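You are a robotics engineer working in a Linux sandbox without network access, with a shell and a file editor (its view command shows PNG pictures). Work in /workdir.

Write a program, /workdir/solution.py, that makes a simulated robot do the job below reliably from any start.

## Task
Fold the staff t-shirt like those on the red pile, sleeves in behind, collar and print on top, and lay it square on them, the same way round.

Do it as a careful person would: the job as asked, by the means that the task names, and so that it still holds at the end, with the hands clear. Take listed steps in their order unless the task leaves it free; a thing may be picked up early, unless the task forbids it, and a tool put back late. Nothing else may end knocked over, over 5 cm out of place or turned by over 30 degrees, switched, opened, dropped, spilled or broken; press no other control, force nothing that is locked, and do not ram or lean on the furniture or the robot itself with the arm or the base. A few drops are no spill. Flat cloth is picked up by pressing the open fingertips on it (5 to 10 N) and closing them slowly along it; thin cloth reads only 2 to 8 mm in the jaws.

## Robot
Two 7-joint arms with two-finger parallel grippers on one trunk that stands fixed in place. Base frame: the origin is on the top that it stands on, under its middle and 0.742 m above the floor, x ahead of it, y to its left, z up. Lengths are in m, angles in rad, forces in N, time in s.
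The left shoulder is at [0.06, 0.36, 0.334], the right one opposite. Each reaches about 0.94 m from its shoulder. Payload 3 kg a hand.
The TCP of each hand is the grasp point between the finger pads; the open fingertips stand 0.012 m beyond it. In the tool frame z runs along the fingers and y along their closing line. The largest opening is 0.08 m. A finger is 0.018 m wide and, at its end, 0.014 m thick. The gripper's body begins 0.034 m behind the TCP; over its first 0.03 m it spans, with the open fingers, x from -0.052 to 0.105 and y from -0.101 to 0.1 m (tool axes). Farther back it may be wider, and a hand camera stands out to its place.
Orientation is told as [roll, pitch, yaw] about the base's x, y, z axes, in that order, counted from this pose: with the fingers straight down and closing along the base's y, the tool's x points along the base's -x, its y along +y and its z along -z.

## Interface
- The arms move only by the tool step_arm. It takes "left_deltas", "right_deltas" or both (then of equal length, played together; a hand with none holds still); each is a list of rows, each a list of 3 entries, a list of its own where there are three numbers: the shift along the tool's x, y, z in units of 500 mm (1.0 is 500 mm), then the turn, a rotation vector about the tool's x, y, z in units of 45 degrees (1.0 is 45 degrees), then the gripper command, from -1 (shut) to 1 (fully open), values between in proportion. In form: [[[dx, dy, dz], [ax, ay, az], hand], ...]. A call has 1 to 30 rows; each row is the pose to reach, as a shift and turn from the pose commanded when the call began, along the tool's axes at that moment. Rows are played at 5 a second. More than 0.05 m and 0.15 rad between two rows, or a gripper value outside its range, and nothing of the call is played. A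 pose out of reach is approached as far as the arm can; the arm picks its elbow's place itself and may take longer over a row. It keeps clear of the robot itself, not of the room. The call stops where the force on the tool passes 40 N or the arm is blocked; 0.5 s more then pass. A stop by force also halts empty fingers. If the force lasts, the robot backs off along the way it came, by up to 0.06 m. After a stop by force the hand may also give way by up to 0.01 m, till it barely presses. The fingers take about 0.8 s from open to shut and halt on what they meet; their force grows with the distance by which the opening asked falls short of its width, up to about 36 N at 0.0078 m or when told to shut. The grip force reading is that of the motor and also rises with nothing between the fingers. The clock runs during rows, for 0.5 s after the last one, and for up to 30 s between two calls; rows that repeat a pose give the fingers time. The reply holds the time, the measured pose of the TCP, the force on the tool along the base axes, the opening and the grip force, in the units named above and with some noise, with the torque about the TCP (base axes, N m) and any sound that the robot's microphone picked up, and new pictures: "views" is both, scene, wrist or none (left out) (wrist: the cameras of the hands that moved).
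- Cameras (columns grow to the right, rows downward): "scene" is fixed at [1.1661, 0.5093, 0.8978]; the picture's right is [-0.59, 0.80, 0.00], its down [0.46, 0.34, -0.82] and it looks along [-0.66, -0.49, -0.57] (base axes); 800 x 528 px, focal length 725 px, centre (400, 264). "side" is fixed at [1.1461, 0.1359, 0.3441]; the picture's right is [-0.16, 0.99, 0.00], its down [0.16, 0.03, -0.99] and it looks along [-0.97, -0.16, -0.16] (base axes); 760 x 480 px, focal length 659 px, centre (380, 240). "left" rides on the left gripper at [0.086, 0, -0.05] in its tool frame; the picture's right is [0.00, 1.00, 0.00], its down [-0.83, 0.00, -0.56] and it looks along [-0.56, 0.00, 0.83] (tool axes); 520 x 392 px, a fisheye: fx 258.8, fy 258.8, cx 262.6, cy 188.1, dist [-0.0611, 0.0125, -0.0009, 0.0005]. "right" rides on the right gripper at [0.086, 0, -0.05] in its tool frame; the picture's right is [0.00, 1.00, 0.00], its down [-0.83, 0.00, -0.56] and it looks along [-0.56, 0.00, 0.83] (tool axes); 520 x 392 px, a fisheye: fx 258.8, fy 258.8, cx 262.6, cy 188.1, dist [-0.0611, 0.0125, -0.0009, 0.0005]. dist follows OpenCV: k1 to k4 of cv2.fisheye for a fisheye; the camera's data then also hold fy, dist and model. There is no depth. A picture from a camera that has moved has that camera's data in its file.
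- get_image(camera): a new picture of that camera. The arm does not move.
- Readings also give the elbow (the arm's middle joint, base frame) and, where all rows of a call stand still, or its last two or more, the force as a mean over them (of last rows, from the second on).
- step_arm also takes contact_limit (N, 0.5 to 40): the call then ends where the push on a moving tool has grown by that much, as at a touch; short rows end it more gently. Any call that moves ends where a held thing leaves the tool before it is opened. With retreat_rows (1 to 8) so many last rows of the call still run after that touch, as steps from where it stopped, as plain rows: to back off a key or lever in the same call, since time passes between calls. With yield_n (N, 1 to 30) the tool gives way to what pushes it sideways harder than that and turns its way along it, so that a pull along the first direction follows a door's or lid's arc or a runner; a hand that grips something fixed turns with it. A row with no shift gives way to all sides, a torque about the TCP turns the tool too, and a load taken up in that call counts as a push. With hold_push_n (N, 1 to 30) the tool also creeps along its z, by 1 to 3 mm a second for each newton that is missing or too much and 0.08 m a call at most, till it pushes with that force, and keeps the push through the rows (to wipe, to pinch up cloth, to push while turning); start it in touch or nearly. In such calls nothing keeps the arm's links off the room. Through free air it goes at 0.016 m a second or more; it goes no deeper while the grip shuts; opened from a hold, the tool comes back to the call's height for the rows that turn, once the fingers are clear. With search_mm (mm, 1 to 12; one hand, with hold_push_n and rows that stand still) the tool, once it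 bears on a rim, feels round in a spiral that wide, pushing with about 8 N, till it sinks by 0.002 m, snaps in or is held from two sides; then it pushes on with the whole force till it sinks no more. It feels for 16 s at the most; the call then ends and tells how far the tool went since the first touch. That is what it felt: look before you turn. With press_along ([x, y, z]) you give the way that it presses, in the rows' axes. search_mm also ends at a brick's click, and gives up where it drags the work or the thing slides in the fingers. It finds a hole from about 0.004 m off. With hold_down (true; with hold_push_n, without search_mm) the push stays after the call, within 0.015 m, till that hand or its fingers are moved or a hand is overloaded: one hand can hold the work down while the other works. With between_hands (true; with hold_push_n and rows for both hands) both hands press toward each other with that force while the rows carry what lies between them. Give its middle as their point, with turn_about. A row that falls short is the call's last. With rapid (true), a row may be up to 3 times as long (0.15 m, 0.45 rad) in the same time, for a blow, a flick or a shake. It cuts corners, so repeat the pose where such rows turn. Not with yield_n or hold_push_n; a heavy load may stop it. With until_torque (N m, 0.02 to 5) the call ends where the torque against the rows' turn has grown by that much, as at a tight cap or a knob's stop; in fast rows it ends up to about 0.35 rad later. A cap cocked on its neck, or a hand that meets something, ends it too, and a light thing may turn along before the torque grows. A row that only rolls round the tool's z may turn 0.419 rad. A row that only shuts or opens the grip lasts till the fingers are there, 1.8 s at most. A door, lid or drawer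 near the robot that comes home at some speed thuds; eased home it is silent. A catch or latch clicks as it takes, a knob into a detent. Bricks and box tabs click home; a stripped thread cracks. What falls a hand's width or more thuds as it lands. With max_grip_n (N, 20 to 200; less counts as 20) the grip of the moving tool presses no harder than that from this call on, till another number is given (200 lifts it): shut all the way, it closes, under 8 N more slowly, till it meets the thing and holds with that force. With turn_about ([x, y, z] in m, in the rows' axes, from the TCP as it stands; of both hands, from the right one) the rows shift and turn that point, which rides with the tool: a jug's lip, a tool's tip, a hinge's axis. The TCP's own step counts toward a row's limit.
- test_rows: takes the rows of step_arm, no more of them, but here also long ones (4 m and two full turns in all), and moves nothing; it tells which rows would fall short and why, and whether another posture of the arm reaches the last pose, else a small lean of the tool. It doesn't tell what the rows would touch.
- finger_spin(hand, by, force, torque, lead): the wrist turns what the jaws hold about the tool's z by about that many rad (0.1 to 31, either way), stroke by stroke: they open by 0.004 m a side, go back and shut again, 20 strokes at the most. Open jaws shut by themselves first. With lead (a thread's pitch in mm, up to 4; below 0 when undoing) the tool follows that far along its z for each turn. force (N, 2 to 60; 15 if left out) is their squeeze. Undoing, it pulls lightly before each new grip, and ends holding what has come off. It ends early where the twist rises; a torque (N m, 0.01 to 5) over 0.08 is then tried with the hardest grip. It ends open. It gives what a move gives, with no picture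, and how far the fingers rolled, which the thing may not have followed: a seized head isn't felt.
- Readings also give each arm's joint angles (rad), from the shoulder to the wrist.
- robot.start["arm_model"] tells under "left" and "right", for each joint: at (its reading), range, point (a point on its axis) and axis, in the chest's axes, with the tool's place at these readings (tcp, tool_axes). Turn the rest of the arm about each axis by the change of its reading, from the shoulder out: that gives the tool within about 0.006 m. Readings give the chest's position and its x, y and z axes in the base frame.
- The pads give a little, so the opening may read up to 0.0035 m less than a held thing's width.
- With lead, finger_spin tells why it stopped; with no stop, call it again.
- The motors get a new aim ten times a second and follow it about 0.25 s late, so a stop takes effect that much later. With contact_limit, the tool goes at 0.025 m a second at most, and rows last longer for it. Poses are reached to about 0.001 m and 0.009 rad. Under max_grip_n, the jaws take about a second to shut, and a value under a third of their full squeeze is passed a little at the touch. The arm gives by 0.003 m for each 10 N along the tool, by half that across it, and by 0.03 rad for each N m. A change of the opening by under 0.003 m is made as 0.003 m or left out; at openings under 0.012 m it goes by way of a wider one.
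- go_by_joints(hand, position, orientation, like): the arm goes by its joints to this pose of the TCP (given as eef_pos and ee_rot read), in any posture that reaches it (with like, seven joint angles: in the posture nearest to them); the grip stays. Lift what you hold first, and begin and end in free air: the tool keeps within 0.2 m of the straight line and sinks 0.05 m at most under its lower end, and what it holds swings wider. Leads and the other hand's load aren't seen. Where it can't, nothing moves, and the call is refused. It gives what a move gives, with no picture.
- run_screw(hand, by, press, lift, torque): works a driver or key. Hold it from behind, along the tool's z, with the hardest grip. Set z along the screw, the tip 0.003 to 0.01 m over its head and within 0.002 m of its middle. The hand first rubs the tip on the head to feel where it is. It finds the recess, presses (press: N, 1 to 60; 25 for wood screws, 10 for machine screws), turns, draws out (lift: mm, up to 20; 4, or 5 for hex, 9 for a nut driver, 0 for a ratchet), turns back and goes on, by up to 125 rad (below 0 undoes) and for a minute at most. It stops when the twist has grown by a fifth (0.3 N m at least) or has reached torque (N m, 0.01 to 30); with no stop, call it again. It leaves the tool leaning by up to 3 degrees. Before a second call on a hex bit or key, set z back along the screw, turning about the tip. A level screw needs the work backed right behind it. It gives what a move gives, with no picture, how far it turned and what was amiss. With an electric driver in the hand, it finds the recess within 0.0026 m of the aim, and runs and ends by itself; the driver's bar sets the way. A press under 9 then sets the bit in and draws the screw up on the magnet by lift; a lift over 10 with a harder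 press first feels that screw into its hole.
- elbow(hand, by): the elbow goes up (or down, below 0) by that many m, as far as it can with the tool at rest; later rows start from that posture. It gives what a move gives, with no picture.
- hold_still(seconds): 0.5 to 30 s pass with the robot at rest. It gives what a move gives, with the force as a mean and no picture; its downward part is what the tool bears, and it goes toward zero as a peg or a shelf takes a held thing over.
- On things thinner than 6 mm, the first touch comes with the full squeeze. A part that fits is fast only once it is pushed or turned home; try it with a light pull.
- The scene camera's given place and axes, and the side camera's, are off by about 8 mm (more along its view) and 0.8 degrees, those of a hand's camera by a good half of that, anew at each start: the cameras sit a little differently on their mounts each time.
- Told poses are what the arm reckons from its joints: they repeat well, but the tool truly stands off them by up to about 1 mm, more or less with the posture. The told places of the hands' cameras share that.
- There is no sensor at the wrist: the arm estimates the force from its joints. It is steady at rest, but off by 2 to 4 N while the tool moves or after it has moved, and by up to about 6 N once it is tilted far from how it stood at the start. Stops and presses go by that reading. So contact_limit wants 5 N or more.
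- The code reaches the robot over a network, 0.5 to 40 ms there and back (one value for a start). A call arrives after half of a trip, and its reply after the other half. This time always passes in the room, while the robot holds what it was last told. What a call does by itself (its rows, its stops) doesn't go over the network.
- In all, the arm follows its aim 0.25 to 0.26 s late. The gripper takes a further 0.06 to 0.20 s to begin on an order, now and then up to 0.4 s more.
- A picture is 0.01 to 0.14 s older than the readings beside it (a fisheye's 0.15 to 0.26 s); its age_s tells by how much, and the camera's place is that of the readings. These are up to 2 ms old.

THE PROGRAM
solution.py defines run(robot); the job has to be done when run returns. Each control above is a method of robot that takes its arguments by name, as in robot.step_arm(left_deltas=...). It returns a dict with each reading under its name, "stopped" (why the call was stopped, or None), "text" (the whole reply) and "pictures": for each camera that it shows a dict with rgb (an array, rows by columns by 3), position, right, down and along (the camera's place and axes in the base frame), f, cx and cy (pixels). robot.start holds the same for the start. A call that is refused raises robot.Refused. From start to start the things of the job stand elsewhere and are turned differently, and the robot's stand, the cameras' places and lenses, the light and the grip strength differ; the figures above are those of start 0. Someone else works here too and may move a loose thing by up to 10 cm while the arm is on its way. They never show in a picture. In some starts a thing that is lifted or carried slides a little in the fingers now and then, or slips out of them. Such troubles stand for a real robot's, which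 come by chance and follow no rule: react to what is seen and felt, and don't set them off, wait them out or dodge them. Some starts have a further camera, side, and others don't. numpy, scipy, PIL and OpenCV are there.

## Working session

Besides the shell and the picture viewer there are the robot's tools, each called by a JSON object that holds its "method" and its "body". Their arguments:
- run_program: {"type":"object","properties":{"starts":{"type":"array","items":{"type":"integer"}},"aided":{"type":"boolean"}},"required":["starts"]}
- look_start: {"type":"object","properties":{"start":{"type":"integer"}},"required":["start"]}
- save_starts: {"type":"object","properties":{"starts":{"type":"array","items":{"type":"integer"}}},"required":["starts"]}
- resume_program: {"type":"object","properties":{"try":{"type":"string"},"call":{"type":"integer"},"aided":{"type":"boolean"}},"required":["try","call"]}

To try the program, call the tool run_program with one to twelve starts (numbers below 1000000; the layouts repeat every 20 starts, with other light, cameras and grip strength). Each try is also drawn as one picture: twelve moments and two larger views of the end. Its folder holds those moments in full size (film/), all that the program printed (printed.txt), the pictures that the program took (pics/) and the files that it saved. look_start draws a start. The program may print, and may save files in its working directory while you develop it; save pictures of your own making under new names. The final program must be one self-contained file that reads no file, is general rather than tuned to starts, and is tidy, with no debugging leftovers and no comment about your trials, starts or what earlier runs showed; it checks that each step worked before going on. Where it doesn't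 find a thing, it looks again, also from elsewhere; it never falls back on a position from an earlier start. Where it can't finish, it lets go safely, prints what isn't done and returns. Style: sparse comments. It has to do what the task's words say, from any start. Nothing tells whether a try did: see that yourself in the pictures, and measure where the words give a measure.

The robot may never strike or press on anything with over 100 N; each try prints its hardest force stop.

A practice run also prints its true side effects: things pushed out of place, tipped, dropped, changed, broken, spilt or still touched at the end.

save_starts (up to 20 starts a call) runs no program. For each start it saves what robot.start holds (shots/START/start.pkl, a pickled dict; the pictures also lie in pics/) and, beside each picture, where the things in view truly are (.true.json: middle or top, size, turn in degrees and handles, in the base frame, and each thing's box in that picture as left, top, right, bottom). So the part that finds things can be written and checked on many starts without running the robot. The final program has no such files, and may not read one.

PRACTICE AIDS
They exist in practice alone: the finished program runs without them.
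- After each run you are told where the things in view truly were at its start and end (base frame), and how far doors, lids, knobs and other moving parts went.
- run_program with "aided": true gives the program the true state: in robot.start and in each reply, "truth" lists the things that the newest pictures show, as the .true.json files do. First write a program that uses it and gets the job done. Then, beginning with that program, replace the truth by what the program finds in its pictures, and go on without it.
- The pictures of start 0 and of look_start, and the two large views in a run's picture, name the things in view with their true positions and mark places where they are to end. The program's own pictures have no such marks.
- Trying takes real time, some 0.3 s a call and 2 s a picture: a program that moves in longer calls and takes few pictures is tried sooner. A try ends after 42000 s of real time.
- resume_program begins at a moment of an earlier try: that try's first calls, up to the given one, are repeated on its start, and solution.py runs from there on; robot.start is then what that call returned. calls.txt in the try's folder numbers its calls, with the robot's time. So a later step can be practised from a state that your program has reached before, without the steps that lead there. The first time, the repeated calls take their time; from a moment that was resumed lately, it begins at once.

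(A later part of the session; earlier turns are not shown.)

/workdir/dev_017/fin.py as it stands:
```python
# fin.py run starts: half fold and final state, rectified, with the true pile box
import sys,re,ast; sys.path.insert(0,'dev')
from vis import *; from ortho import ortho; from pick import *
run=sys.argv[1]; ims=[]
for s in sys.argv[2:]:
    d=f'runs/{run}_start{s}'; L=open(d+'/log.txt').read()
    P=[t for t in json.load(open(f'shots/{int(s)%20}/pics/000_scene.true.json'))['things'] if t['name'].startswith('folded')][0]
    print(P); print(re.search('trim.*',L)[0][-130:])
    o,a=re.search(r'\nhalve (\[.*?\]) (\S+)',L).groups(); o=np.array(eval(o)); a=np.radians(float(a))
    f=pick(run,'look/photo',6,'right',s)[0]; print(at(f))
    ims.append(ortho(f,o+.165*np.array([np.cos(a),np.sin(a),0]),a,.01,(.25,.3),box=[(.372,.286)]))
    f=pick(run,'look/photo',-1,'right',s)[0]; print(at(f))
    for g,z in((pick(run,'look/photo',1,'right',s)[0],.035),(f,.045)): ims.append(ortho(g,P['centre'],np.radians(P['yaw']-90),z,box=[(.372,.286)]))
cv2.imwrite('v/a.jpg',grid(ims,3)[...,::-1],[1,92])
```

```bash
cd /workdir && sed -n 420,500p dev/job.py; cat dev/hooks.py dev/spy.py
```

```text
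    def pat_corners(self):
        self.look({})
        for p in self.pile([-0.11, 0.14, 0.14, -0.11], [0.115, 0.115, -0.115, -0.115], PILE_HEIGHT):
            if awkward("right", p) < 0.04:
                yaw = self.pile.angle + np.pi / 2 * (wound("right", p, self.pile.angle) < 0.5)
                self.go(*self.route({"right": (p + 0.1 * UP, yaw)}, {"right": (p + 0.06 * UP, yaw)}), **FAST)
                self.arms.move({"right": (p + 0.005 * UP, None, 0.05)}, step=0.005, contact_limit=5)
                self.go({"right": (p + 0.1 * UP,)})

    def check_pile(self, fold):
        views = self.look({"right": self.overhead("right", self.pile.origin, 0.5)})
        self.arms.robot.get_image(camera='side') if 'side' in self.arms.robot.start['pictures'] else 0  #dev
        cloth, ink = plan_view(views, self.table + PILE_HEIGHT + 0.013)
        middle = find_print(cloth, ink, self.folded(PRINT))
        if middle is None:
            raise Setback("the print is not on top of the pile")
        offset = np.subtract(self.folded.local(middle), (PRINT, 0))
        self.folded = Frame(self.folded(*offset), self.folded.angle)
        self.insist("the shirt is not in the middle of the pile", abs(offset), (0.022, 0.025))
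        reach = [np.nan_to_num(side, nan=1).max() for side in sides(cloth, self.pile, 0.26)[2:]]
        self.insist("the shirt sticks out over the pile", reach - PILE_SIZE[[1, 1, 0, 0]] / 2, (0.028, 0.028, 0.024, 0.03))

    def fold_shirt(self):
        if not self.pile:
            self.locate_pile()
        site, self.spread_on = self.spread_on, None
        if not site:
            self.take_diagonal()
            site = self.spread()
            self.release_sleeve(site)
            self.spread_on = site
        next_site = halving_site(self.pile, self.brink)
        self.halve(next_site, self.take_shoulders(site, next_site))
        fold = self.take_crease()
        self.lay_on_pile(fold)
        self.pat_corners()
        self.check_pile(fold)

    def regroup(self):
        """After a setback at most one hand keeps the shirt, and none if it still lies as last seen."""
        keeper = None if self.spread_on or self.folded else next(filter(self.has_cloth, HANDS), None)
        self.set_jaws([h for h in HANDS if h != keeper], 0.08)

    def let_go(self):
        for hand in filter(self.holds, HANDS):
            spot = halving_site(self.pile, self.brink)(0.12, 0.1)
            self.arms.move(*self.route(*({hand: (spot + height * UP, HANG_YAW[hand])} for height in (0.85, 0.12))))
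            self.set_jaws([hand], 0.08)
        self.look({})

    def persevere(self):
        for self.attempt in range(ATTEMPTS):
            try:
                self.fold_shirt()
                return True
            except (Setback, self.arms.robot.Refused) as setback:
                print(f"Attempt {self.attempt + 1}: {setback}.")
                log('SETBACK',self.attempt,setback)  #dev
                with suppress(self.arms.robot.Refused):
                    self.regroup()
        return False


def run(robot):
    dev_setup(robot)  #dev
    job = Job(robot)
    if not job.persevere():
        print("Not done: the shirt does not lie neatly folded on the pile.")
        with suppress(Setback, robot.Refused):
            job.let_go()
    with suppress(Setback, robot.Refused):
        job.put_pile_back()
    if abs(job.pile_shift) > 0.04:
        print("Not done: the pile is not back in its place.")

XS=[(.36,.183),(.405,.124),(.311,.008),(.412,.079),(.311,-.072),(.421,-.047),(.391,.128),(.398,-.067),(.376,.064),(.424,.104),(.314,.011),(.383,.114),(.333,.055),(.396,.184),(.352,.025),(.374,.199),(.303,.069),(.3,-.039),(.444,.007),(.495,.132)]  #dev
ATTEMPTS=5
def dev_setup(robot):
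    n=robot.shirt and int(np.argmin(length(np.array(XS)-robot.shirt['centre'][:2])))
    VAR.clear()
    f={2:'sticks out',15:'not as long'}.get(n)
    if f: VAR['force']=f
    log(n,VAR)


import json as _json, time as _time, traceback as _tb
_LOG=open('log.txt','w')
def log(*a):
    print(*[np.round(x,4).tolist() if isinstance(x,(np.ndarray,float)) else x for x in a],file=_LOG,flush=True)
class Spy:
    def __init__(s,robot): s._r=robot; s.start=robot.start; s.Refused=robot.Refused; s.n=0; s.truth=robot.start.get('truth'); s.shirt=None; s.note(robot.start)
    def note(s,r):
        for t in r.get('truth') or []:
            if t['name']=='staff t-shirt': s.shirt=t; log('   truth',t)
            elif t['centre'][2]>.015 and (t['centre'],t['yaw'])!=s.__dict__.get('pile'): s.pile=(t['centre'],t['yaw']); log('   pile',dict(centre=t['centre'],yaw=t['yaw']))
    def __getattr__(s,name):
        def call(**k):
            t0=_time.time(); s.n+=1
            try: r=getattr(s._r,name)(**k)
            except s.Refused as e: log('#',s.n,name,'REFUSED',e); raise
            for c,v in (r.get('pictures') or {}).items():
                cv2.imwrite(f'c{s.n:03d}_{c}.png',v['rgb'][...,::-1])
                _json.dump({k:(x.tolist() if isinstance(x,np.ndarray) else x) for k,x in v.items() if k!='rgb'},open(f'c{s.n:03d}_{c}.json','w'))
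            extra=[l for l in r['text'].split('\n') if not l.startswith(('left_','right_','chest','time_s','left joints allow','right joints allow','stops so far','stopped in'))]
            fn=[f.name for f in _tb.extract_stack() if f.filename==__file__ and f.name not in('call','move','run','test','fits','go')][-2:]
            if 'left_eef_pos' in r and name!='test_rows':
                log('#',s.n,'/'.join(fn),'t',r['time_s'],*[f"{h[0]}{np.round(r[h+'_eef_pos'],3).tolist()} w{r[h+'_gripper_width']}" for h in HANDS if h+'_deltas' in k or k.get('hand')==h],list(r.get('pictures') or '') or '',r['stopped'] or '',extra or '')
                log('   state',*[(r[h+'_joint angles'],r[h+'_force']) for h in HANDS],'real',round(_time.time()-t0,1))
            else: log('#',s.n,'/'.join(fn),name,extra)
            s.note(r)
            return r
        return call
_run=run
def run(robot):
    try: _run(Spy(robot))
    except Exception: log(_tb.format_exc()); print('EXC')
```

```bash
cd /workdir && cat dev/sight.py dev/plan.py
```

```text
CELL = 0.0025
CORNER = np.array([-0.2, -0.8, 0.0])
GRID = CORNER + CELL * np.stack(np.meshgrid(np.arange(500), np.arange(700), [0], indexing="ij"), -1)[:, :, 0]
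PILE_HEIGHT = 0.04
PILE_SIZE = np.array([0.345, 0.27])
PILE_PRINT = 0.085
PRINT = 0.24
HORN = np.array([-0.016, 0.0775])


class Frame:
    """A place on the table with a direction: `a` runs from collar to fold, `l` to its left."""

    def __init__(self, origin, angle):
        self.origin, self.angle = np.asarray(origin, float), angle
        self.a, self.l = toward(angle), toward(angle + np.pi / 2)

    def __call__(self, along=0.0, across=0.0, up=0.0):
        along, across, up = (np.asarray(v, float)[..., None] for v in (along, across, up))
        return self.origin + along * self.a + across * self.l + up * UP

    def local(self, p):
        return np.sum((p - self.origin) * self.a, -1), np.sum((p - self.origin) * self.l, -1)


def pile_gap(pile, p):
    along, across = pile.local(p)
    return np.maximum(abs(along) - PILE_SIZE[0] / 2, abs(across) - PILE_SIZE[1] / 2)


class View:
    """A hand camera's picture as layers that can be read at points of the room (NaN where unseen)."""

    def __init__(self, picture, trim=(0, 0, 0)):
        self.camera = picture
        self.axes = np.stack([picture[axis] for axis in ("right", "down", "along")], 1)
        self.position = picture["position"] + self.axes @ trim
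        rgb = cv2.GaussianBlur(picture["rgb"].astype(np.float32), (0, 0), 0.6)
        plain = (rgb.min(2) > 40) & (rgb.max(2) < 240) & (rgb.min(2) > 0.65 * rgb.max(2))
        if plain.sum() > 500:
            rgb /= np.median(rgb[plain] / rgb[plain][:, 1:2], 0)
        r, g, b = np.moveaxis(rgb, 2, 0)
        row, col = np.indices(r.shape)
        across = abs(col - picture["cx"])
        hidden = (row > 335) | ((row > 250) & (across > 60)) | (np.hypot(across, row - picture["cy"]) > 250)
        blind = np.where(hidden, np.nan, 0)
        self.ink = excess((g - b) / (r + 30) - 0.06) * np.clip(g / 70 - 1, 0, 1) + blind
        self.cloth = np.minimum(excess((r - g) / (r + 20) - 0.17) / 0.25 + self.ink / 0.1, 1)
        self.grey = np.log(g + 10) + blind

    def read(self, layer, points):
        c = self.camera
        x, y, z = np.moveaxis((points - self.position) @ self.axes, -1, 0)
        r = np.hypot(x, y) + 1e-9
        t = np.arctan2(r, z)
        scale = t * np.polyval([*c["dist"][::-1], 1], t * t) / r
        where = [c["fy"] * scale * y + c["cy"], c["f"] * scale * x + c["cx"]]
        return ndimage.map_coordinates(getattr(self, layer), where, order=1, cval=np.nan)


def common(views, layer, points, unseen=0):
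    return np.nan_to_num(np.fmin.reduce([v.read(layer, points) for v in views]), nan=unseen)


def clearest(views, layer, points):
    """Each point as seen by the nearest camera that has it in view."""
    values = np.array([v.read(layer, points) for v in views])
    distance = np.array([length(points - v.position) for v in views]) + 9 * np.isnan(values)
    return np.nan_to_num(np.take_along_axis(values, distance.argmin(0)[None], 0)[0])


def blur(field, size):
    return cv2.GaussianBlur(field.astype(np.float32), (0, 0), size / CELL)


def lookup(field, points):
    cells = np.moveaxis((points - CORNER)[..., :2] / CELL, -1, 0)
    return ndimage.map_coordinates(field, cells, order=1, mode="nearest")


def largest(mask):
    labels, count = ndimage.label(mask)
    return labels == np.argmax(np.bincount(labels.ravel())[1:]) + 1 if count else mask


def outline(mask):
    contours, _ = cv2.findContours(mask.astype(np.uint8), cv2.RETR_EXTERNAL, cv2.CHAIN_APPROX_NONE)
    cells = max(contours, key=len)[:, 0]
    return GRID[cells[:, 1], cells[:, 0]]


def run_out(cloth, starts, way, reach):
    """How far the cloth goes on from each start along a direction (NaN if it does not end within reach)."""
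    steps = np.arange(0, reach, 0.001)
    bare = lookup(cloth, np.atleast_2d(starts)[:, None] + steps[:, None] * way) < 0.5
    return np.where(bare.any(1) & ~bare[:, 0], steps[bare.argmax(1)], np.nan)


def sides(cloth, frame, reach=0.21):
    """Distances from a folded shirt's axes to its left, right, fold and collar edges."""
    along, across = np.linspace(-0.12, 0.14, 14), np.linspace(-0.11, 0.11, 12)
    return (along, across, *(run_out(cloth, frame(along), s * frame.l, reach - 0.04) for s in (1, -1)),
            *(run_out(cloth, frame(0, across), s * frame.a, reach) for s in (1, -1)))


def plan_view(views, height):
    return [clearest(views, layer, GRID + height * UP) for layer in ("cloth", "ink")]


def find_print(cloth, ink, near=None):
    within = near is None or length((GRID - near) * LEVEL) < 0.17
    yellow = blur(ink, 0.012) * (blur(cloth * (ink < 0.04), 0.04) > 0.15) * within
    emblem = largest(yellow > max(0.04, 0.55 * yellow.max()))
    return GRID[emblem].mean(0) if emblem.sum() * CELL ** 2 > 0.004 else None


def find_pile(views, table, near=None, fit=0.2):
    """The pile's frame from its print and outline, if that share of the outline fits."""
    cloth, ink = plan_view(views, table + PILE_HEIGHT)
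    middle = find_print(cloth, ink, near)
    if middle is None:
        return None
    middle[2] = table
    angles = np.radians(np.arange(0, 360, 3.0))
    guesses = Frame((middle - 0.075 * toward(angles))[:, None], angles[:, None])
    along, across = (m.ravel() for m in np.meshgrid(np.linspace(-0.21, 0.21, 43), np.linspace(-0.17, 0.17, 35)))
    weight = np.where((abs(along) < PILE_SIZE[0] / 2) & (abs(across) < PILE_SIZE[1] / 2), 2.0, -1.0)
    best = np.argmax(lookup(cloth, guesses(along, across)) @ weight)
    pile = Frame(guesses.origin[best, 0], angles[best])
    for _ in range(2):
        along, across, left, right, fold, collar = sides(cloth, pile)

        def misfit(q):
            return np.concatenate([left - q[1] - q[2] * along - PILE_SIZE[1] / 2,
                                   right + q[1] + q[2] * along - PILE_SIZE[1] / 2,
                                   fold - q[0] + q[2] * across - PILE_SIZE[0] / 2,
                                   collar + q[0] - q[2] * across - PILE_SIZE[0] / 2])

        q = least_squares(lambda q: np.nan_to_num(misfit(q)), np.zeros(3), loss="soft_l1", f_scale=0.004).x
        pile = Frame(pile(q[0], q[1]), pile.angle + q[2])
    log('fit',np.mean(abs(misfit(q)) < 0.015))  #dev
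    return pile if np.mean(abs(misfit(q)) < 0.015) > fit else None


def find_brink(views, pile):
    """The table's front edge: a line at table height that several views show in the same place."""
    angles = pile.angle + np.radians(np.arange(-40, 40, 0.5))
    offsets, run = np.arange(0.15, 0.5, 0.003), np.arange(-0.2, 0.76, 0.008)
    scores = []
    for angle in angles:
        points = Frame(pile.origin, angle)(offsets[:, None], run)
        contrast = []
        for v in views:
            grey = np.where((v.read("cloth", points) > 0.1) | (points[..., 0] < 0.17), np.nan, v.read("grey", points))
            jump = abs((grey[3:] - grey[:-3]).reshape(len(offsets) - 3, -1, 6).mean(2))
            contrast.append(np.minimum(np.nan_to_num(jump), 0.25).mean(1))
        scores.append(contrast)
    scores = np.array(scores)
    agreed = np.sort(ndimage.maximum_filter(scores, (3, 1, 5)), 1)[:, :-1].mean(1) + 0.2 * scores.mean(1)
    i, j = np.unravel_index(agreed.argmax(), agreed.shape)
    rest=agreed.copy(); rest[max(0,i-16):i+16,max(0,j-12):j+12]=0; log('brink',agreed.max(),rest.max())  #dev
    return Frame(pile.origin + (offsets[j] + 0.0045) * toward(angles[i]), angles[i])


def loose_cloth(views, pile, height=0.005):
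    cloth = common(views, "cloth", GRID + (pile.origin[2] + height) * UP)
    mask = largest(blur((cloth > 0.5) & (pile_gap(pile, GRID) > 0.02), 0.004) > 0.5)
    return ndimage.binary_fill_holes(mask) if mask.sum() * CELL ** 2 > 0.015 else None


def tips(mask):
    """Points where the cloth's outline sticks out, each with its outward direction, the sharpest first."""
    rim = outline(mask)
    around = lookup(blur(mask, 0.05), rim) + 0.3 * lookup(blur(mask, 0.02), rim)
    found = []
    for i in np.argsort(around):
        if all(length(rim[i] - p) > 0.08 for p, _ in found):
            near = GRID[mask][length(GRID[mask] - rim[i]) < 0.07]
            found.append((rim[i], unit(rim[i] - near.mean(0))))
    return found


def rim_and_horns(mask):
    """The outline, anticlockwise in even steps, and the indices of its sharp outward corners."""
    rim = ndimage.gaussian_filter1d(outline(mask), 1.0, axis=0, mode="wrap")
    if np.cross(rim, np.roll(rim, -1, 0))[:, 2].sum() < 0:
        rim = rim[::-1]
    run = np.cumsum(length(rim - np.roll(rim, 1, 0)))
    rim = np.stack([np.interp(np.arange(0, run[-1], CELL), run, c, period=run[-1]) for c in rim.T], 1)
    before, after = unit(rim - np.roll(rim, 7, 0)), unit(np.roll(rim, -7, 0) - rim)
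    bend = np.arctan2(np.cross(before, after)[:, 2], np.sum(before * after, 1))
    return rim, np.flatnonzero((bend > 0.35) & (bend == ndimage.maximum_filter1d(bend, 15, mode="wrap")))


def find_collar(mask, expected):
    """The neck's frame and the shoulders' edges, left then right: two horns on the outline with a hollow between."""
    rim, horns = rim_and_horns(mask)
    best, found = 3.0, None
    for i in horns:
        for j in horns[(abs((horns - i) % len(rim) * CELL - 0.17) < 0.06)]:
            neck = Frame((rim[i] + rim[j]) / 2, heading(rim[i] - rim[j]) - np.pi / 2)
            hollow = neck.local(np.roll(rim, -i, 0)[:(j - i) % len(rim)])[0]
            edges = [rim[(k + way * np.arange(70)) % len(rim)] for k, way in ((i, -1), (j, 1))]
            slopes = [np.arctan2(*neck.local(neck.origin + e[40] - e[0]) * np.array([1, s])) for e, s in zip(edges, (1, -1))]
            misfit = length([(length(rim[i] - rim[j]) - 0.155) / 0.025, np.log(max(hollow.mean(), 1e-4) / 0.013) / 0.55,
                             *((slope - 0.5) / 0.3 for slope in slopes), wrap(neck.angle - expected.angle) / 0.5,
                             length((neck.origin - expected.origin) * LEVEL) / 0.08])
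            if misfit < best:
                best, found = misfit, (Frame(neck(0.016, 0, expected.origin[2]), neck.angle), edges)
    log('collar', best)  #dev
    return found


def find_hem(cloth, site):
    """Where the hem and the left seam of the shirt's lying end are on a site (NaN if unseen)."""
    span = np.linspace(-0.02, 0.02, 5)
    hem = 0.14 - np.median(run_out(cloth, site(0.14, 0.14 + span), -site.a, 0.22))
    seam = 0.12 + np.median(run_out(cloth, site(np.nan_to_num(hem) + 0.05 + span, 0.12), site.l, 0.2))
    return np.array([hem, seam])


def lowest_corner(views, centre):
    """The lowest part of the hanging cloth near a point, from its outlines in several views."""
    span = np.arange(-0.17, 0.17, 0.005)
    points = centre + np.stack(np.meshgrid(span, span, span[12:], indexing="ij"), -1)
    labels, _ = ndimage.label(np.all([v.read("cloth", points) > 0.4 for v in views], 0), np.ones((3, 3, 3)))
    solid = points[(np.bincount(labels.ravel()) > 150)[labels] & (labels > 0)]
    if not len(solid):
        return None
    bottom = solid[np.argsort(solid[:, 2])[3]]
    end = solid[(solid[:, 2] < bottom[2] + 0.03) & (length(solid - bottom) < 0.06)]
    return np.append(end.mean(0)[:2], bottom[2])


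VAR={}  #dev
CREASE = 0.143
SHOULDER_GRIP = 0.195
SHOULDER_DROP = 0.057


def awkward(hand, p, mast=0.21):
    """How hard it is for a hand to work above a point: too near or far, or by the mast or the other arm."""
    p, own = p * LEVEL, SHOULDER[hand] * LEVEL
    reach, across = length(p - own), length(p - SHOULDER[OTHER[hand]] * LEVEL)
    past = own + unit(p - own) * np.clip(-unit(p - own) @ own, 0, reach)[..., None]
    return (0.5 * excess(0.30 - reach) + 3 * excess(0.23 - reach) + 3 * excess(reach - 0.74)
            + 3 * excess(mast - length(p)) + 3 * excess(0.14 - length(past))
            + 0.3 * excess(0.31 - across) + 3 * excess(0.25 - across))


def kept_clear(hand, p):
    for centre, room in ((0, 0.2), (SHOULDER[hand], 0.26), (SHOULDER[OTHER[hand]], 0.31)):
        away = (p - centre) * LEVEL
        p = p + unit(away) * excess(room - length(away))
    return p


def blocked(p):
    return excess(0.075 - length(p * LEVEL)) + sum(excess(0.11 - length((p - s) * LEVEL)) for s in SHOULDER.values())


def overhang(brink, p):
    over = np.maximum(brink.local(p)[0], -0.1 - brink.local(p)[1])
    return excess(over + 0.015) + 0.03 * excess(over + 0.1) + blocked(p)


def overlap(pile, p):
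    return excess(0.02 - pile_gap(pile, p)) + 0.03 * excess(0.08 - pile_gap(pile, p))


def best_site(cost, degrees, height):
    x, y, angle = (m.ravel() for m in np.meshgrid(np.arange(0.08, 0.62, 0.01), np.arange(-0.28, 0.385, 0.01),
                                                  np.radians(np.arange(*degrees, 5.0))))
    sites = Frame(np.stack([x, y, np.full_like(x, height)], -1), angle)
    costs = cost(sites)
    return Frame(sites.origin[costs.argmin()], angle[costs.argmin()])


def halving_site(pile, brink):
    """Where the neck of the halved shirt is to lie; its right side may rest on the pile."""
    def cost(site):
        total = awkward("right", site(0.06, CREASE)) + awkward("left", site(0.31, CREASE))
        total += sum(awkward(h, site(along, SIDE[h] * SHOULDER_GRIP)) for h in HANDS for along in (0.055, 0.35))
        total += sum(overhang(brink, site(0, across)) + 0.5 * overlap(pile, site(0, across)) for across in (0, 0.08))
        for across, on_table, off_pile in ((-0.23, 0.3, 0.1), (-0.12, 1, 0.2), (0.04, 2, 1), (0.14, 3, 3), (0.23, 1, 1)):
            for p in (site(along, across) for along in (0.04, 0.19, 0.345)):
                total += on_table * overhang(brink, p) + off_pile * overlap(pile, p)
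        return total

    return best_site(cost, (-10, 71), pile.origin[2])


def spreading_site(pile, brink):
    """Where the neck is to land, and the way of the sweep."""
    def cost(site):
        total = awkward("left", site(0.11, 0.17)) + awkward("right", site(-0.015, -0.2)) + awkward("right", site(0.3, -0.33))
        total += 2 * excess(0.095 - pile_gap(pile, site(-0.033, -0.2))) + 0.5 * overhang(brink, site(0.44, -0.42))
        total += sum(0.5 * awkward("left", site(*p), mast=0.165) for p in ((-0.11, 0.2), (-0.03, 0.215), (0.17, 0.25)))
        total += sum(blocked(site(-0.14, across)) for across in np.linspace(-0.4, 0.1, 11))
        for p in ((-0.03, -0.23), (-0.05, -0.06), (0, 0.09), (0.155, 0.195)):
            total += 3 * overhang(brink, site(*p)) + 2 * overlap(pile, site(*p))
        for p in ((0.17, 0.27), (0.21, 0.1), (0.25, -0.05), (0.28, -0.2)):
            total += 0.4 * overhang(brink, site(*p))
        return total + 0.1 * overlap(pile, site(0.06, -0.3))

    return best_site(cost, (-15, 21), pile.origin[2])


LIMB_RADII = np.array([0.04, 0.04, 0.04, 0.03, 0.06, 0.065, 0.055, 0.085, 0.07, 0.07, 0.08, 0.07])
PALM = np.array([(x, s * y, z) for s in (1, -1) for x, y, z in (
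    (-0.052, 0.02, -0.042), (0.105, 0.02, -0.034), (0.025, 0.1, -0.034), (-0.025, 0.1, -0.034), (-0.025, 0.06, -0.034))])
TILTS = 0.1 * np.array([(x, y, 0) for x in range(-16, 17) for y in range(-16, 17) if np.hypot(x, y) <= 16])
SWAY = 0.25 * length(TILTS[:, None] - TILTS) ** 2


def limbs(hand, p, turn):
    """Spheres along an arm with its elbow up, and the distance from its shoulder to its wrist."""
    x, y, z = np.moveaxis(turn, -1, 0)
    shoulder = SHOULDER[hand]
    back = shoulder - (p - 0.207 * z)
    wrist = p - 0.207 * z + 0.088 * unit(back - z * np.sum(back * z, -1, keepdims=True))
    span, way = length(wrist - shoulder), unit(wrist - shoulder)
    cos = np.clip((span ** 2 - 0.0475) / (0.654 * span), -1, 1)[..., None]
    elbow = shoulder + 0.327 * (cos * way + np.sqrt(1 - cos ** 2) * unit(UP - way * way[..., 2:]))
    spheres = [p - 0.065 * z + s * y for s in (-0.07, 0, 0.07)] + [p - 0.06 * z + 0.086 * x]
    spheres += [p - s * z for s in (0.14, 0.207, 0.25)] + [wrist + s * (elbow - wrist) for s in (0, 0.33, 0.66, 1)]
    return np.stack(spheres + [(elbow + shoulder) / 2], -2), span


def strain(hand, p, turns, pile, other=None):
    spheres, span = limbs(hand, p, turns)
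    cost = 0.4 * excess(0.3 - span) + excess(0.25 - span) + 3 * excess(0.22 - span) + excess(span - 0.68) + 3 * excess(span - 0.71)
    cost += excess(LIMB_RADII + 0.05 - length(spheres * LEVEL)).max(-1)
    for h, shoulder in SHOULDER.items():
        gap = spheres - shoulder
        gap[..., 2] = excess(gap[..., 2])
        cost += excess(LIMB_RADII + 0.11 - length(gap))[..., :7 if h == hand else None].max(-1)
    cost += excess(LIMB_RADII + 0.165 - length(spheres - SHOULDER[OTHER[hand]] * [1, 0.86, 1])).max(-1)
    palm = p + np.swapaxes(turns @ PALM.T, -1, -2)
    floor = pile.origin[2] + np.interp(pile_gap(pile, palm), [0.02, 0.04], [PILE_HEIGHT, 0]) if pile else 0
    cost += 5 * excess(floor + 0.018 - palm[..., 2]).max(-1)
    if other is not None:
        gaps = length(spheres[..., None, :] - limbs(OTHER[hand], *other[:2])[0])
        gap = (gaps - LIMB_RADII[:, None] - LIMB_RADII).min((-1, -2))
        cost += 0.5 * excess(0.085 - gap) + 2 * excess(0.065 - gap)
    return cost


def best_pair(options, pile, standing):
    """From {hand: (position, orientations, their costs)}, the orientations that suit both arms."""
    chosen, poses = {}, {h: None if h in options else standing[h] for h in HANDS}
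    for hand in list(options) * len(options):
        p, turns, cost = options[hand]
        chosen[hand] = np.argmin(cost + strain(hand, p, turns, pile, poses[OTHER[hand]]))
        poses[hand] = (p, turns[chosen[hand]])
    return chosen


def leaning_path(hand, path, others, pile):
    """Poses along a path of (position, yaw, tilt), leant smoothly so that the arm is strained least."""
    total, layers = 0.25 * length(TILTS) ** 2, []
    for (p, yaw, tilt), other, weight in zip(path, others, [1] * (len(path) - 1) + [3]):
        moves = total + SWAY
        turns = spin(TILTS + tilt) @ down(yaw)
        cost = 0.04 * length(TILTS) ** 2 + excess(length(TILTS + tilt) - 1.7) + strain(hand, p, turns, pile, other)
        total = (moves.min(1) if layers else total) + weight * cost
        layers.append((p, turns, moves.argmin(1)))
    poses, i = [], total.argmin()
    for p, turns, before in layers[::-1]:
        poses, i = [(p, turns[i])] + poses, before[i]
    return poses
```

```bash
cd /workdir && cat dev/sum.sh dev/fin.py dev/end.py dev/resume.py dev/tr.py; sh dev/sum.sh 027 | cut -c1-260 | head -80
```

```text
for d in $(ls -d runs/$1_start* | sort -V); do echo -n "${d#*start}: "; grep -E '^(slope|span|SETBACK|MISSED|hem|slid|insist|Traceback)|passed its limit|REFUSED|blocked' $d/log.txt | sed -E 's/^# ([0-9]+) (\S+).*(limit at [0-9]+ N|REFUSED|blocked).*/!!\1 \2 \3/; s/^insist the [a-z ]*(\[[^]]*\]|[0-9.]+).*/\1/; s/^(hem \[[^]]*\]).*/\1/; s/SETBACK/\n   SB/; s/0\./\./g' | cut -c1-70 | tr '\n' ';' | sed 's/;   SB/\n   SB/g'; echo; done
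# fin.py run half|end|hem [starts]: rectified views with the true pile box -> v/a.jpg   (env K = which occurrence, default first)
import sys,re,ast,glob,os; sys.path.insert(0,'dev')
from vis import *; from ortho import ortho; from pick import *
run,what=sys.argv[1:3]; ims=[]; K=int(os.environ.get('K',0))
for s in sys.argv[3:] or sorted((d.split('start')[1] for d in glob.glob(f'runs/{run}_start*')),key=int):
  try:
    d=f'runs/{run}_start{s}'; L=open(d+'/log.txt').read()
    def photo(upto,at): 
        n=int(re.findall(r'# (\d+) look/photo',L[:upto])[-1]); return min(glob.glob(f'{d}/c{n:03d}_[lr]*.png'),key=lambda f:np.linalg.norm(load(f)['position'][:2]-np.array(at)[:2])+9*(abs(load(f)['position'][1])>.62))
    where=lambda key:[m.start() for m in re.finditer(key,L)][K]
    if what=='end':
        k=where('insist the shirt is not in the middle|SETBACK 1 the shirt is not in view'); P=eval(re.findall(r'pile (\{.*\})',L[:k])[-1])
        im=ortho(photo(k,P['centre']),P['centre'],np.radians(P['yaw']-90),.05,(.24,.2),box=[(.372,.286)])
    else:
        k=where('\nhorn'); o,a=re.findall(r'\nhalve (\[.*?\]) (\S+)',L[:k])[-1]; o=np.array(eval(o)); a=np.radians(float(a))
        if what=='half': o=np.array(eval(re.findall(r'\nhem \[.*?\] (\[.*?\])',L[:k])[-1]))
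        f=photo(k,o) if what=='half' else pick(run,'halve',-1,'right',s)[0]
        im=ortho(f,o+.17*np.array([np.cos(a),np.sin(a),0]),a,.005,(.24,.32),box=[(.34,.286),(.34,.46)])
    cv2.putText(im,s,(5,25),0,.9,(0,255,0),2); ims.append(im)
  except Exception as e: print(s,repr(e))
cv2.imwrite('v/a.jpg',grid(ims,4 if what=='end' else 3)[...,::-1],[1,90])
# end.py run [starts]: true corners (cm) in the true pile frame at the first check, thickness
import sys,re,ast,json,glob,numpy as np; sys.path.insert(0,'dev')
from pick import truths
run=sys.argv[1]
for s in sys.argv[2:] or sorted((d.split('start')[1] for d in glob.glob(f'runs/{run}_start*')),key=int):
    d=f'runs/{run}_start{s}'; L=open(d+'/log.txt').read()
    if 'middle of the pile' not in L: continue
    m=re.findall(r'   pile (.*)',L[:L.index('middle of the pile')])[::-1]
    P=ast.literal_eval(m[0]) if m else {'centre':[.355,-.071,.023],'yaw':103} if s=='26' else [t for t in json.load(open(f'shots/{int(s)%20}/pics/000_scene.true.json'))['things'] if t['name'].startswith('folded')][0]
    a=np.radians(P['yaw']-90); R=np.array([[np.cos(a),np.sin(a),0],[-np.sin(a),np.cos(a),0],[0,0,1]]); T=truths(d)
    n=int(re.findall(r'# (\d+) look/photo',L[:L.index('middle of the pile')])[-1]); t=T[n]
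    f=lambda p:'(%5.1f,%5.1f,%3.1f)'%tuple(100*(R@(np.array(p)-P['centre'])-[0,0,.01]))
    print(s,*re.findall(r"'t': (\S+), 'lean': ([\d.]+)",L)[:1],*map(f,t['corners']),'N',f(t['neck']),'C',f(t['centre']),'top %.1f'%(100*(t['top_z']-P['centre'][2]-.01)))
    print('     ',*[n+f(c) for n,c in zip(('H0','H1','S2','S3'),t['own_corners'])])
# resume.py run start 'VAR dict' 'code': builds a solution.py that restores the job's state and runs the code
import sys,subprocess; sys.path.insert(0,'/workdir/dev')
from state import *
run,s,var,code=sys.argv[1:5]; d,L,trim,pile=state(run,s)
ns=[int(n) for n in re.findall(r'# (\d+) look/photo',L)[:4]]
b=find_brink([view(d,n,h,trim) for n,h in zip([ns[0]]+ns,('left','right','right','right','left'))],pile)
o,a=re.findall(r'\nspread (\[.*?\]) (\S+)',L)[0]
body=f'''
def run(robot):
    VAR.update({var}); job=Job(robot); A=job.arms
    job.trim={{h:np.array(v) for h,v in { {h:v.tolist() for h,v in trim.items()} }.items()}}
    job.pile=Frame({pile.origin.tolist()},{pile.angle}); job.table=job.pile.origin[2]; job.brink=Frame({b.origin.tolist()},{b.angle})
    r=Frame({o},np.radians({a})); site=Frame(r(.013,.005),r.angle-.33); half=halving_site(job.pile,job.brink)
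    {code}
'''
open('/workdir/solution.py','w').write(''.join(open(f'/workdir/dev/{n}.py').read() for n in('motion','sight','plan','job'))+body+open('/workdir/dev/spy.py').read())
# tr.py run fnpattern starts...: truth keypoints after the matching calls
import sys,re,ast,numpy as np
def cm(p): return '('+','.join(str(int(round(x*100))) for x in p)+')'
for s in sys.argv[3:]:
    print('==',s); cur=None
    for l in open(f'runs/{sys.argv[1]}_start{s}/log.txt'):
        m=re.match(r'# (\d+) (\S+)',l)
        if m: cur=l if re.search(sys.argv[2],m[2]) else None
        elif cur and l.startswith('   truth'):
            t=ast.literal_eval(l[9:]); hs=' '.join(h+cm(ast.literal_eval(p))+f'w{float(w)*1000:.0f}' for h,p,w in re.findall(r'([lr])(\[.*?\]) w([\d.]+)',cur))
            print(cur.split()[1],hs,*[n+cm(c) for n,c in zip(('H0','H1','S2','S3'),t['own_corners'])],'N'+cm(t['neck']))
61: span .6899;slope .3881;hem [.059, .24];[.0, .0];[.0019, .0052];.005;[.003, .0077];[.009, .025, -.0035, .0185];
62: span .6916;slope .4035;hem [.035, .224];[.0, .0];[.0093, .0047];.013;[.0047, .006];[.017, .004, .0075, .0205];
   SB 0 FORCED the shirt sticks out over the pile;MISSED right;span .4264;span .7362;
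   SB 1 the shirt did not spread out;span .7539;slope .1548;
   SB 2 a shoulder is tucked under;span .7519;
   SB 3 the shirt did not spread out;span .7345;
   SB 4 the shirt did not spread out;!!178 let_go/set_jaws limit at 48 N;
63: span .687;slope .4072;hem [.053, .234];[.0, .0];[.0019, .004];.008;[.0015, .008];[.009, .011, .0015, .0215];
65: span .6946;slope .405;hem [.073, .259];[.001, .0];[.026, .018];
   SB 0 the chest does not lie flat;span .4483;span .7315;slope .3484;hem [nan, nan];[.025, .025];
   SB 1 the hem does not lie straight;span .4797;
   SB 2 the shirt is not in the fingers;
   SB 3 the shirt is not in the fingers;
   SB 4 the shirt is not in the fingers;!!141 let_go blocked;
67: span .7021;slope .4008;hem [.086, .249];[.014, .0];[.0046, .0014];.007;MISSED right;!!75 fold_shirt/pat_corners limit at 40 N;[.0028, .0117];[.009, .01, .0135, .0225];
68: span .7027;slope .4279;hem [.068, .22];[.0, .0];[.0214, .0059];.015;[.0181, .0002];[.019, .018, -.0035, .0165];
69: span .686;slope .417;hem [.082, .235];[.01, .0];[.0024, .0057];.008;[.0017, .0054];[.013, .013, .0065, .0225];
70: span .697;slope .4135;hem [.065, .219];[.0, .0];[.0019, .0024];.01;[.0022, .0093];[.006, .006, .0075, .0145];
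75: span .7092;slope .4152;hem [.048, .241];[.0, .0];[.0056, .0181];.005;
   SB 0 FORCED the halved shirt is not as long as the pile;span .453;span .7467;slope .0021;
   SB 1 a shoulder is tucked under;span .7437;slope -.0014;
   SB 2 a shoulder is tucked under;span .7389;slope .1381;hem [.041, .229];[.0, .0];[.0028, .0032];.01;[.0012, .0092];[.013, .011, .0045, .0205];
77: slid .1221 [-.001, .123, .245];span .7099;slope .5219;hem [.056, .228];[.0, .0];[.002, .0055];.001;[.0018, .0072];[.007, .005, .0135, .0195];!!83 put_pile_back/slide_pile limit at 40 N;slid .123 [.0038, .0018, .3998];slid .1248 [.0011, -.126, 3.1405];
78: span .6909;slope .4176;hem [.072, .215];[.0, .0];[.0038, .0029];.016;[.0061, .0037];[.007, .014, .0215, .0115];
117: slid .1221 [-.0006, .1241, .1513];span .7152;slope .5201;hem [.044, .229];[.0, .0];[.0015, .0063];.004;[.0022, .009];[.008, .013, .0095, .0085];slid .1241 [.0143, -.1326, 6.9142];
```

```bash
cd /workdir && python3 dev/fin.py 027 end; python3 dev/end.py 027
```

```text
65 IndexError('list index out of range')
61 (-16.8,-14.6,0.6) ( 16.7,-15.3,1.7) ( 18.2, 12.1,1.6) (-15.7, 13.2,0.7) N (-17.2,  0.0,0.1) C (  1.2, -0.7,1.0) top 3.4
      H0(-11.4, -1.5,0.1) H1( -9.7,  4.7,0.4) S2( -4.5, -4.0,1.6) S3( -3.8,  4.3,-0.0)
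62 (-15.9, 14.8,1.0) (-16.2,-13.4,-0.1) ( 16.7,-10.5,1.2) ( 18.4, 14.0,1.8) N (-17.1,  1.0,0.2) C (  1.5,  0.8,1.2) top 4.3
      H0( -9.0,  1.6,0.2) H1(-10.2,  5.8,0.5) S2( -4.3, -3.2,1.7) S3( -3.9,  4.8,0.1)
63 (-16.2,-13.7,1.0) ( 16.9,-13.0,1.7) ( 16.8, 13.7,2.2) (-14.8, 13.5,1.7) N (-16.9,  0.2,0.2) C (  1.2, -0.1,1.2) top 3.8
      H0(-12.1, -1.3,0.1) H1(-10.4,  2.7,0.2) S2( -5.0, -3.3,2.0) S3( -4.1,  5.9,0.1)
67 (-14.8, 14.5,1.2) (-16.2,-14.2,0.7) ( 18.7, -8.8,2.5) ( 18.3, 13.1,1.6) N (-16.9, -0.0,0.1) C (  1.3,  0.4,1.3) top 4.4
      H0(-10.4,  1.6,0.1) H1( -9.7,  5.0,1.0) S2( -4.7, -4.1,0.8) S3( -6.3,  4.7,-0.0)
68 (-16.7,-12.5,0.6) ( 15.9,-12.8,2.4) ( 16.7, 12.5,1.8) (-13.6, 14.6,1.1) N (-16.2, -1.0,0.1) C (  0.8,  0.3,1.2) top 4.0
      H0(-10.8,  0.0,0.4) H1(-11.1,  5.9,0.3) S2( -6.0, -1.4,1.8) S3( -2.4,  2.1,0.1)
69 (-17.1,-13.7,0.7) ( 16.6,-13.5,2.2) ( 17.7, 13.0,2.0) (-16.2, 13.9,0.5) N (-17.8,  0.7,0.1) C (  1.3, -0.2,1.0) top 3.6
      H0( -9.4, -0.4,0.4) H1(-10.2,  5.0,0.7) S2( -5.5, -4.2,1.5) S3( -4.8,  5.3,-0.0)
70 (-16.6,-12.7,-0.0) ( 17.7,-10.0,1.9) ( 18.5, 12.8,1.1) (-15.5, 13.6,0.2) N (-17.1, -0.8,0.2) C (  1.3,  0.3,1.4) top 4.3
      H0(-10.5,  0.7,0.8) H1( -8.7,  4.4,0.5) S2( -4.8, -4.7,1.7) S3( -4.6,  3.8,0.1)
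75 (-15.0, 13.7,1.9) (-15.3,-13.0,1.8) ( 18.3,-12.7,1.7) ( 19.3, 12.6,0.8) N (-16.0,  0.8,0.2) C (  2.3,  0.0,1.2) top 3.4
      H0( -9.0, -0.9,1.1) H1( -8.4,  4.4,1.5) S2( -5.9, -3.8,1.3) S3( -3.5,  5.8,0.2)
77 (-16.7,-12.0,1.4) ( 18.2,-10.3,2.2) ( 17.3, 13.3,1.2) (-15.8, 14.1,-0.2) N (-17.1, -0.3,0.1) C (  1.3,  0.1,1.1) top 4.2
      H0( -9.9,  1.6,0.1) H1(-10.3,  3.8,0.5) S2( -5.7, -4.6,1.2) S3( -4.7,  5.7,0.0)
78 (-15.7, 13.7,0.3) (-15.0,-14.4,0.5) ( 20.3,-11.9,1.6) ( 18.3, 13.6,1.9) N (-15.9,  0.3,0.2) C (  2.4, -0.1,1.1) top 3.7
      H0( -7.8, -1.1,0.4) H1( -8.5,  4.1,0.5) S2( -4.0, -4.3,1.8) S3( -3.7,  4.7,0.1)
117 (-15.3,-14.8,0.8) ( 18.9,-12.5,1.1) ( 16.4, 14.3,1.0) (-15.5, 13.6,0.3) N (-16.5, -1.3,0.2) C (  1.6, -0.1,1.1) top 3.3
      H0(-10.0, -0.7,0.1) H1(-11.3,  4.1,0.3) S2( -5.3, -2.4,1.0) S3( -4.6,  5.5,0.1)
```

View /workdir/v/a.jpg

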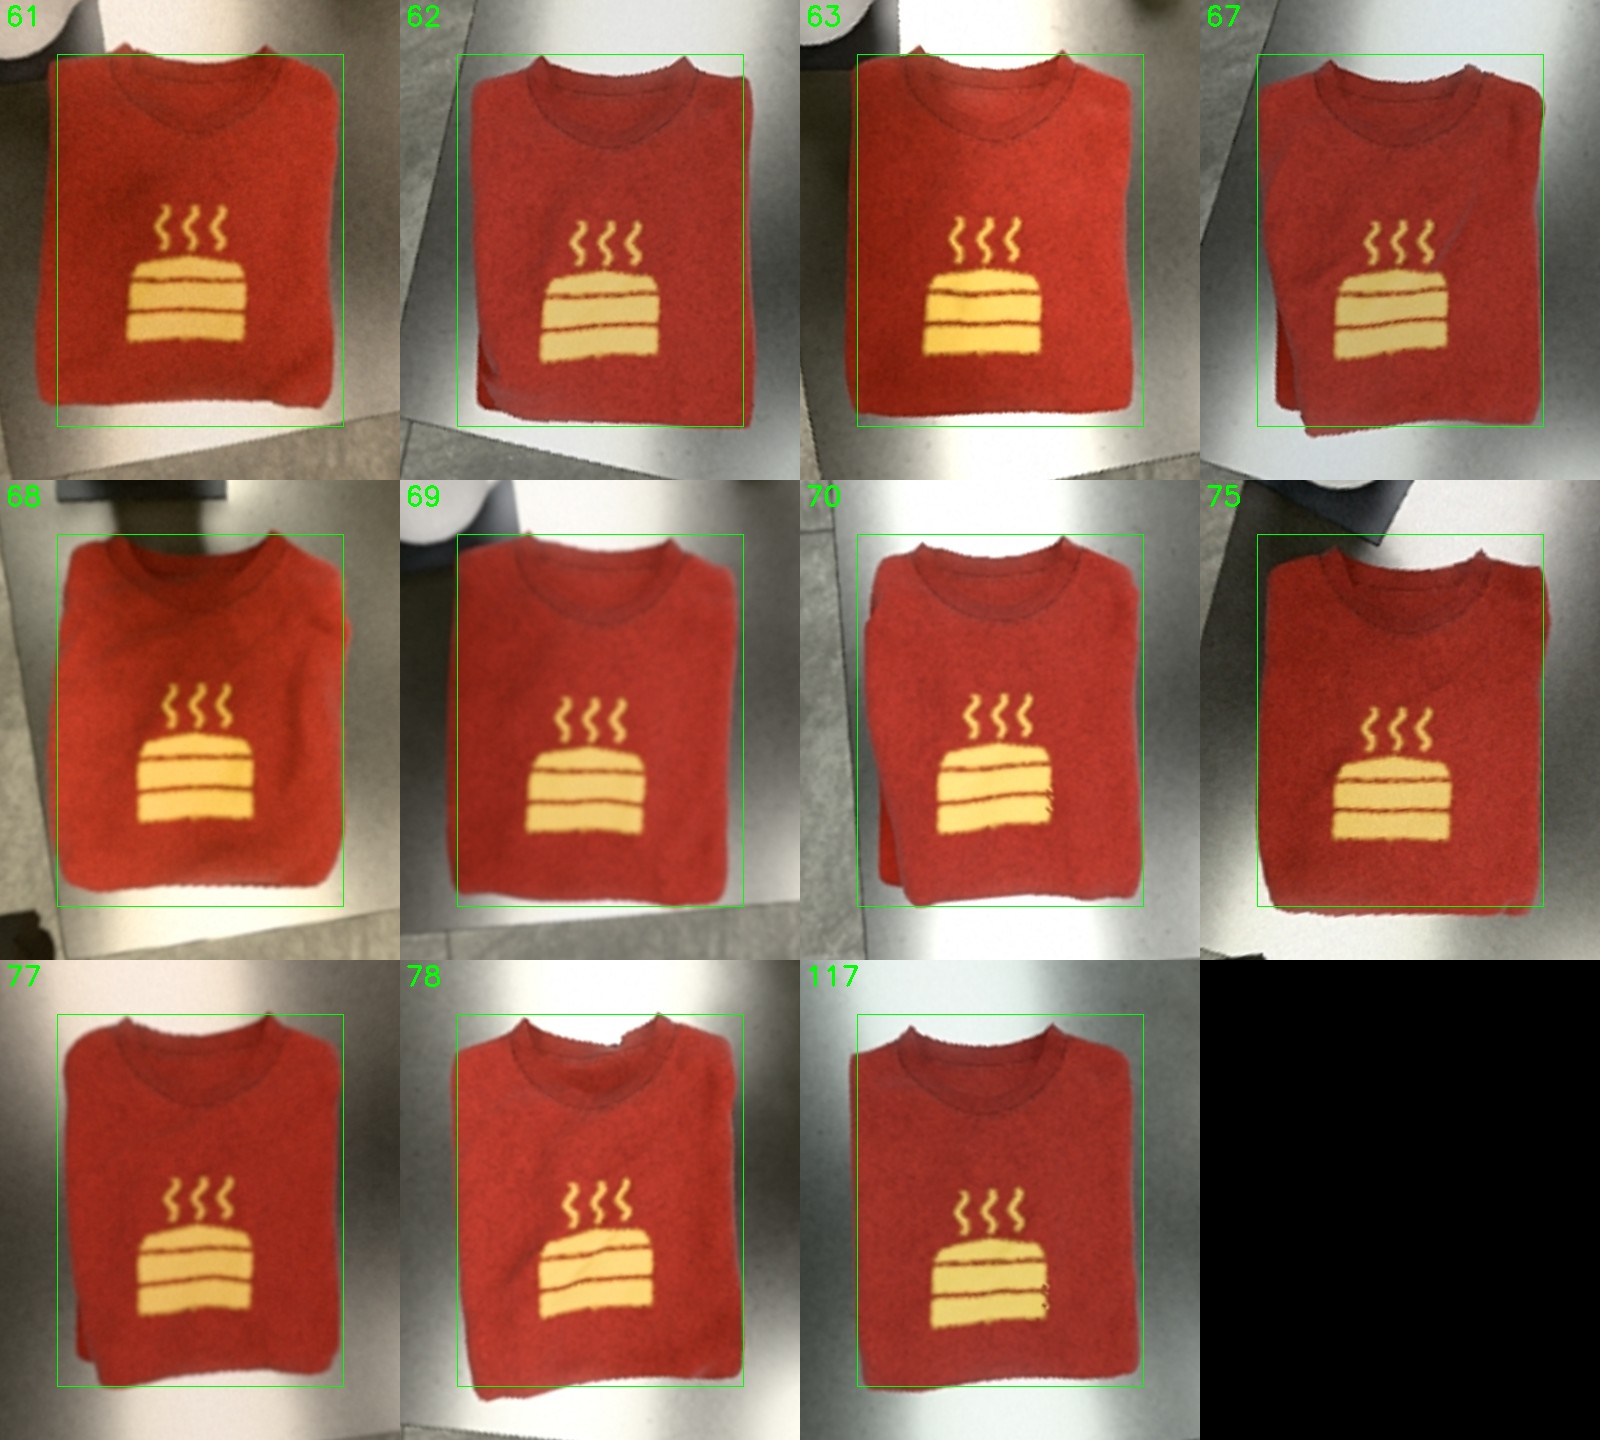

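```bash
cd /workdir && for s in 77 117; do grep -A3 -E '^# [0-9]+ (put_pile_back|slide_pile|fetch_pile)' runs/027_start$s/log.txt | grep -v truth | cut -c1-330 | grep -E '^#|pile' | tail -22; done
```

```text
# 13 fetch_pile/slide_pile t 40.4 r[0.75, -0.513, 0.172] w0.08   
# 14 fetch_pile/slide_pile t 46.9 r[0.644, -0.392, 0.012] w0.08 ['scene', 'right']  
   pile {'centre': [0.542, -0.282, 0.022], 'yaw': 131.0}
# 15 fetch_pile/slide_pile t 47.7 r[0.667, -0.419, 0.027] w0.08   
# 16 look/photograph t 51.1 r[0.62, -0.246, 0.385] w0.08 ['scene', 'right']  
# 17 slide_pile/look t 54.3 r[0.36, -0.69, 0.36] w0.08   
# 18 take_lowest/photograph t 57.6 r[0.386, -0.231, 0.323] w0.08 ['scene', 'right']  
# 81 put_pile_back/look t 216.3 l[0.359, 0.688, 0.358] w0.0798 r[0.361, -0.689, 0.36] w0.08   
# 82 put_pile_back/slide_pile t 222.4 l[0.418, -0.136, 0.168] w0.0798   
# 83 put_pile_back/slide_pile t 225.1 l[0.42, -0.136, 0.008] w0.0796 ['scene', 'left'] stopped in row 11 (left hand): the force on the tool passed its limit at 40 N (the readings are from after the stop); the commanded pose is now the measured one 
# 84 put_pile_back/slide_pile t 225.9 l[0.397, -0.109, 0.022] w0.0798   
# 85 look/photograph t 233.6 l[0.36, 0.689, 0.363] w0.0798 r[0.678, -0.35, 0.39] w0.08 ['scene', 'right', 'left']  
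# 86 slide_pile/look t 236.8 l[0.361, 0.689, 0.363] w0.0798 r[0.361, -0.689, 0.359] w0.08   
# 87 put_pile_back/look t 238.3 l[0.361, 0.689, 0.363] w0.0798 r[0.36, -0.689, 0.359] w0.08   
# 88 put_pile_back/slide_pile t 244.7 l[0.421, -0.131, 0.173] w0.0798   
# 89 put_pile_back/slide_pile t 251.2 l[0.529, -0.254, 0.013] w0.0798 ['scene', 'left']  
   pile {'centre': [0.628, -0.371, 0.021], 'yaw': 133.0}
# 90 put_pile_back/slide_pile t 252.0 l[0.506, -0.228, 0.028] w0.0798   
   pile {'centre': [0.628, -0.371, 0.022], 'yaw': 133.0}
# 93 slide_pile/look t 262.9 l[0.361, 0.689, 0.363] w0.0798 r[0.358, -0.69, 0.359] w0.08   
# 13 fetch_pile/slide_pile t 39.4 r[0.752, -0.511, 0.174] w0.0799   
# 14 fetch_pile/slide_pile t 45.9 r[0.644, -0.391, 0.015] w0.0799 ['scene', 'right']  
   pile {'centre': [0.541, -0.283, 0.023], 'yaw': 131.0}
# 15 fetch_pile/slide_pile t 46.6 r[0.668, -0.417, 0.029] w0.0799   
# 16 look/photograph t 50.0 r[0.62, -0.248, 0.389] w0.0799 ['scene', 'right']  
# 17 slide_pile/look t 52.7 r[0.359, -0.69, 0.36] w0.0799   
# 18 take_lowest/photograph t 55.2 r[0.386, -0.23, 0.326] w0.0799 ['scene', 'right']  
# 81 put_pile_back/look t 220.7 l[0.358, 0.69, 0.358] w0.0795 r[0.357, -0.69, 0.358] w0.0799   
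# 82 put_pile_back/slide_pile t 226.5 l[0.414, -0.134, 0.171] w0.0795   
# 83 put_pile_back/slide_pile t 233.0 l[0.522, -0.257, 0.012] w0.0795 ['scene', 'left']  
   pile {'centre': [0.634, -0.371, 0.023], 'yaw': 137.0}
# 84 put_pile_back/slide_pile t 233.9 l[0.499, -0.23, 0.026] w0.0795   
# 85 look/photograph t 241.1 l[0.368, 0.624, 0.349] w0.0795 r[0.654, -0.373, 0.39] w0.0799   
# 87 slide_pile/look t 245.5 l[0.358, 0.69, 0.358] w0.0795 r[0.361, -0.689, 0.36] w0.0799   
```

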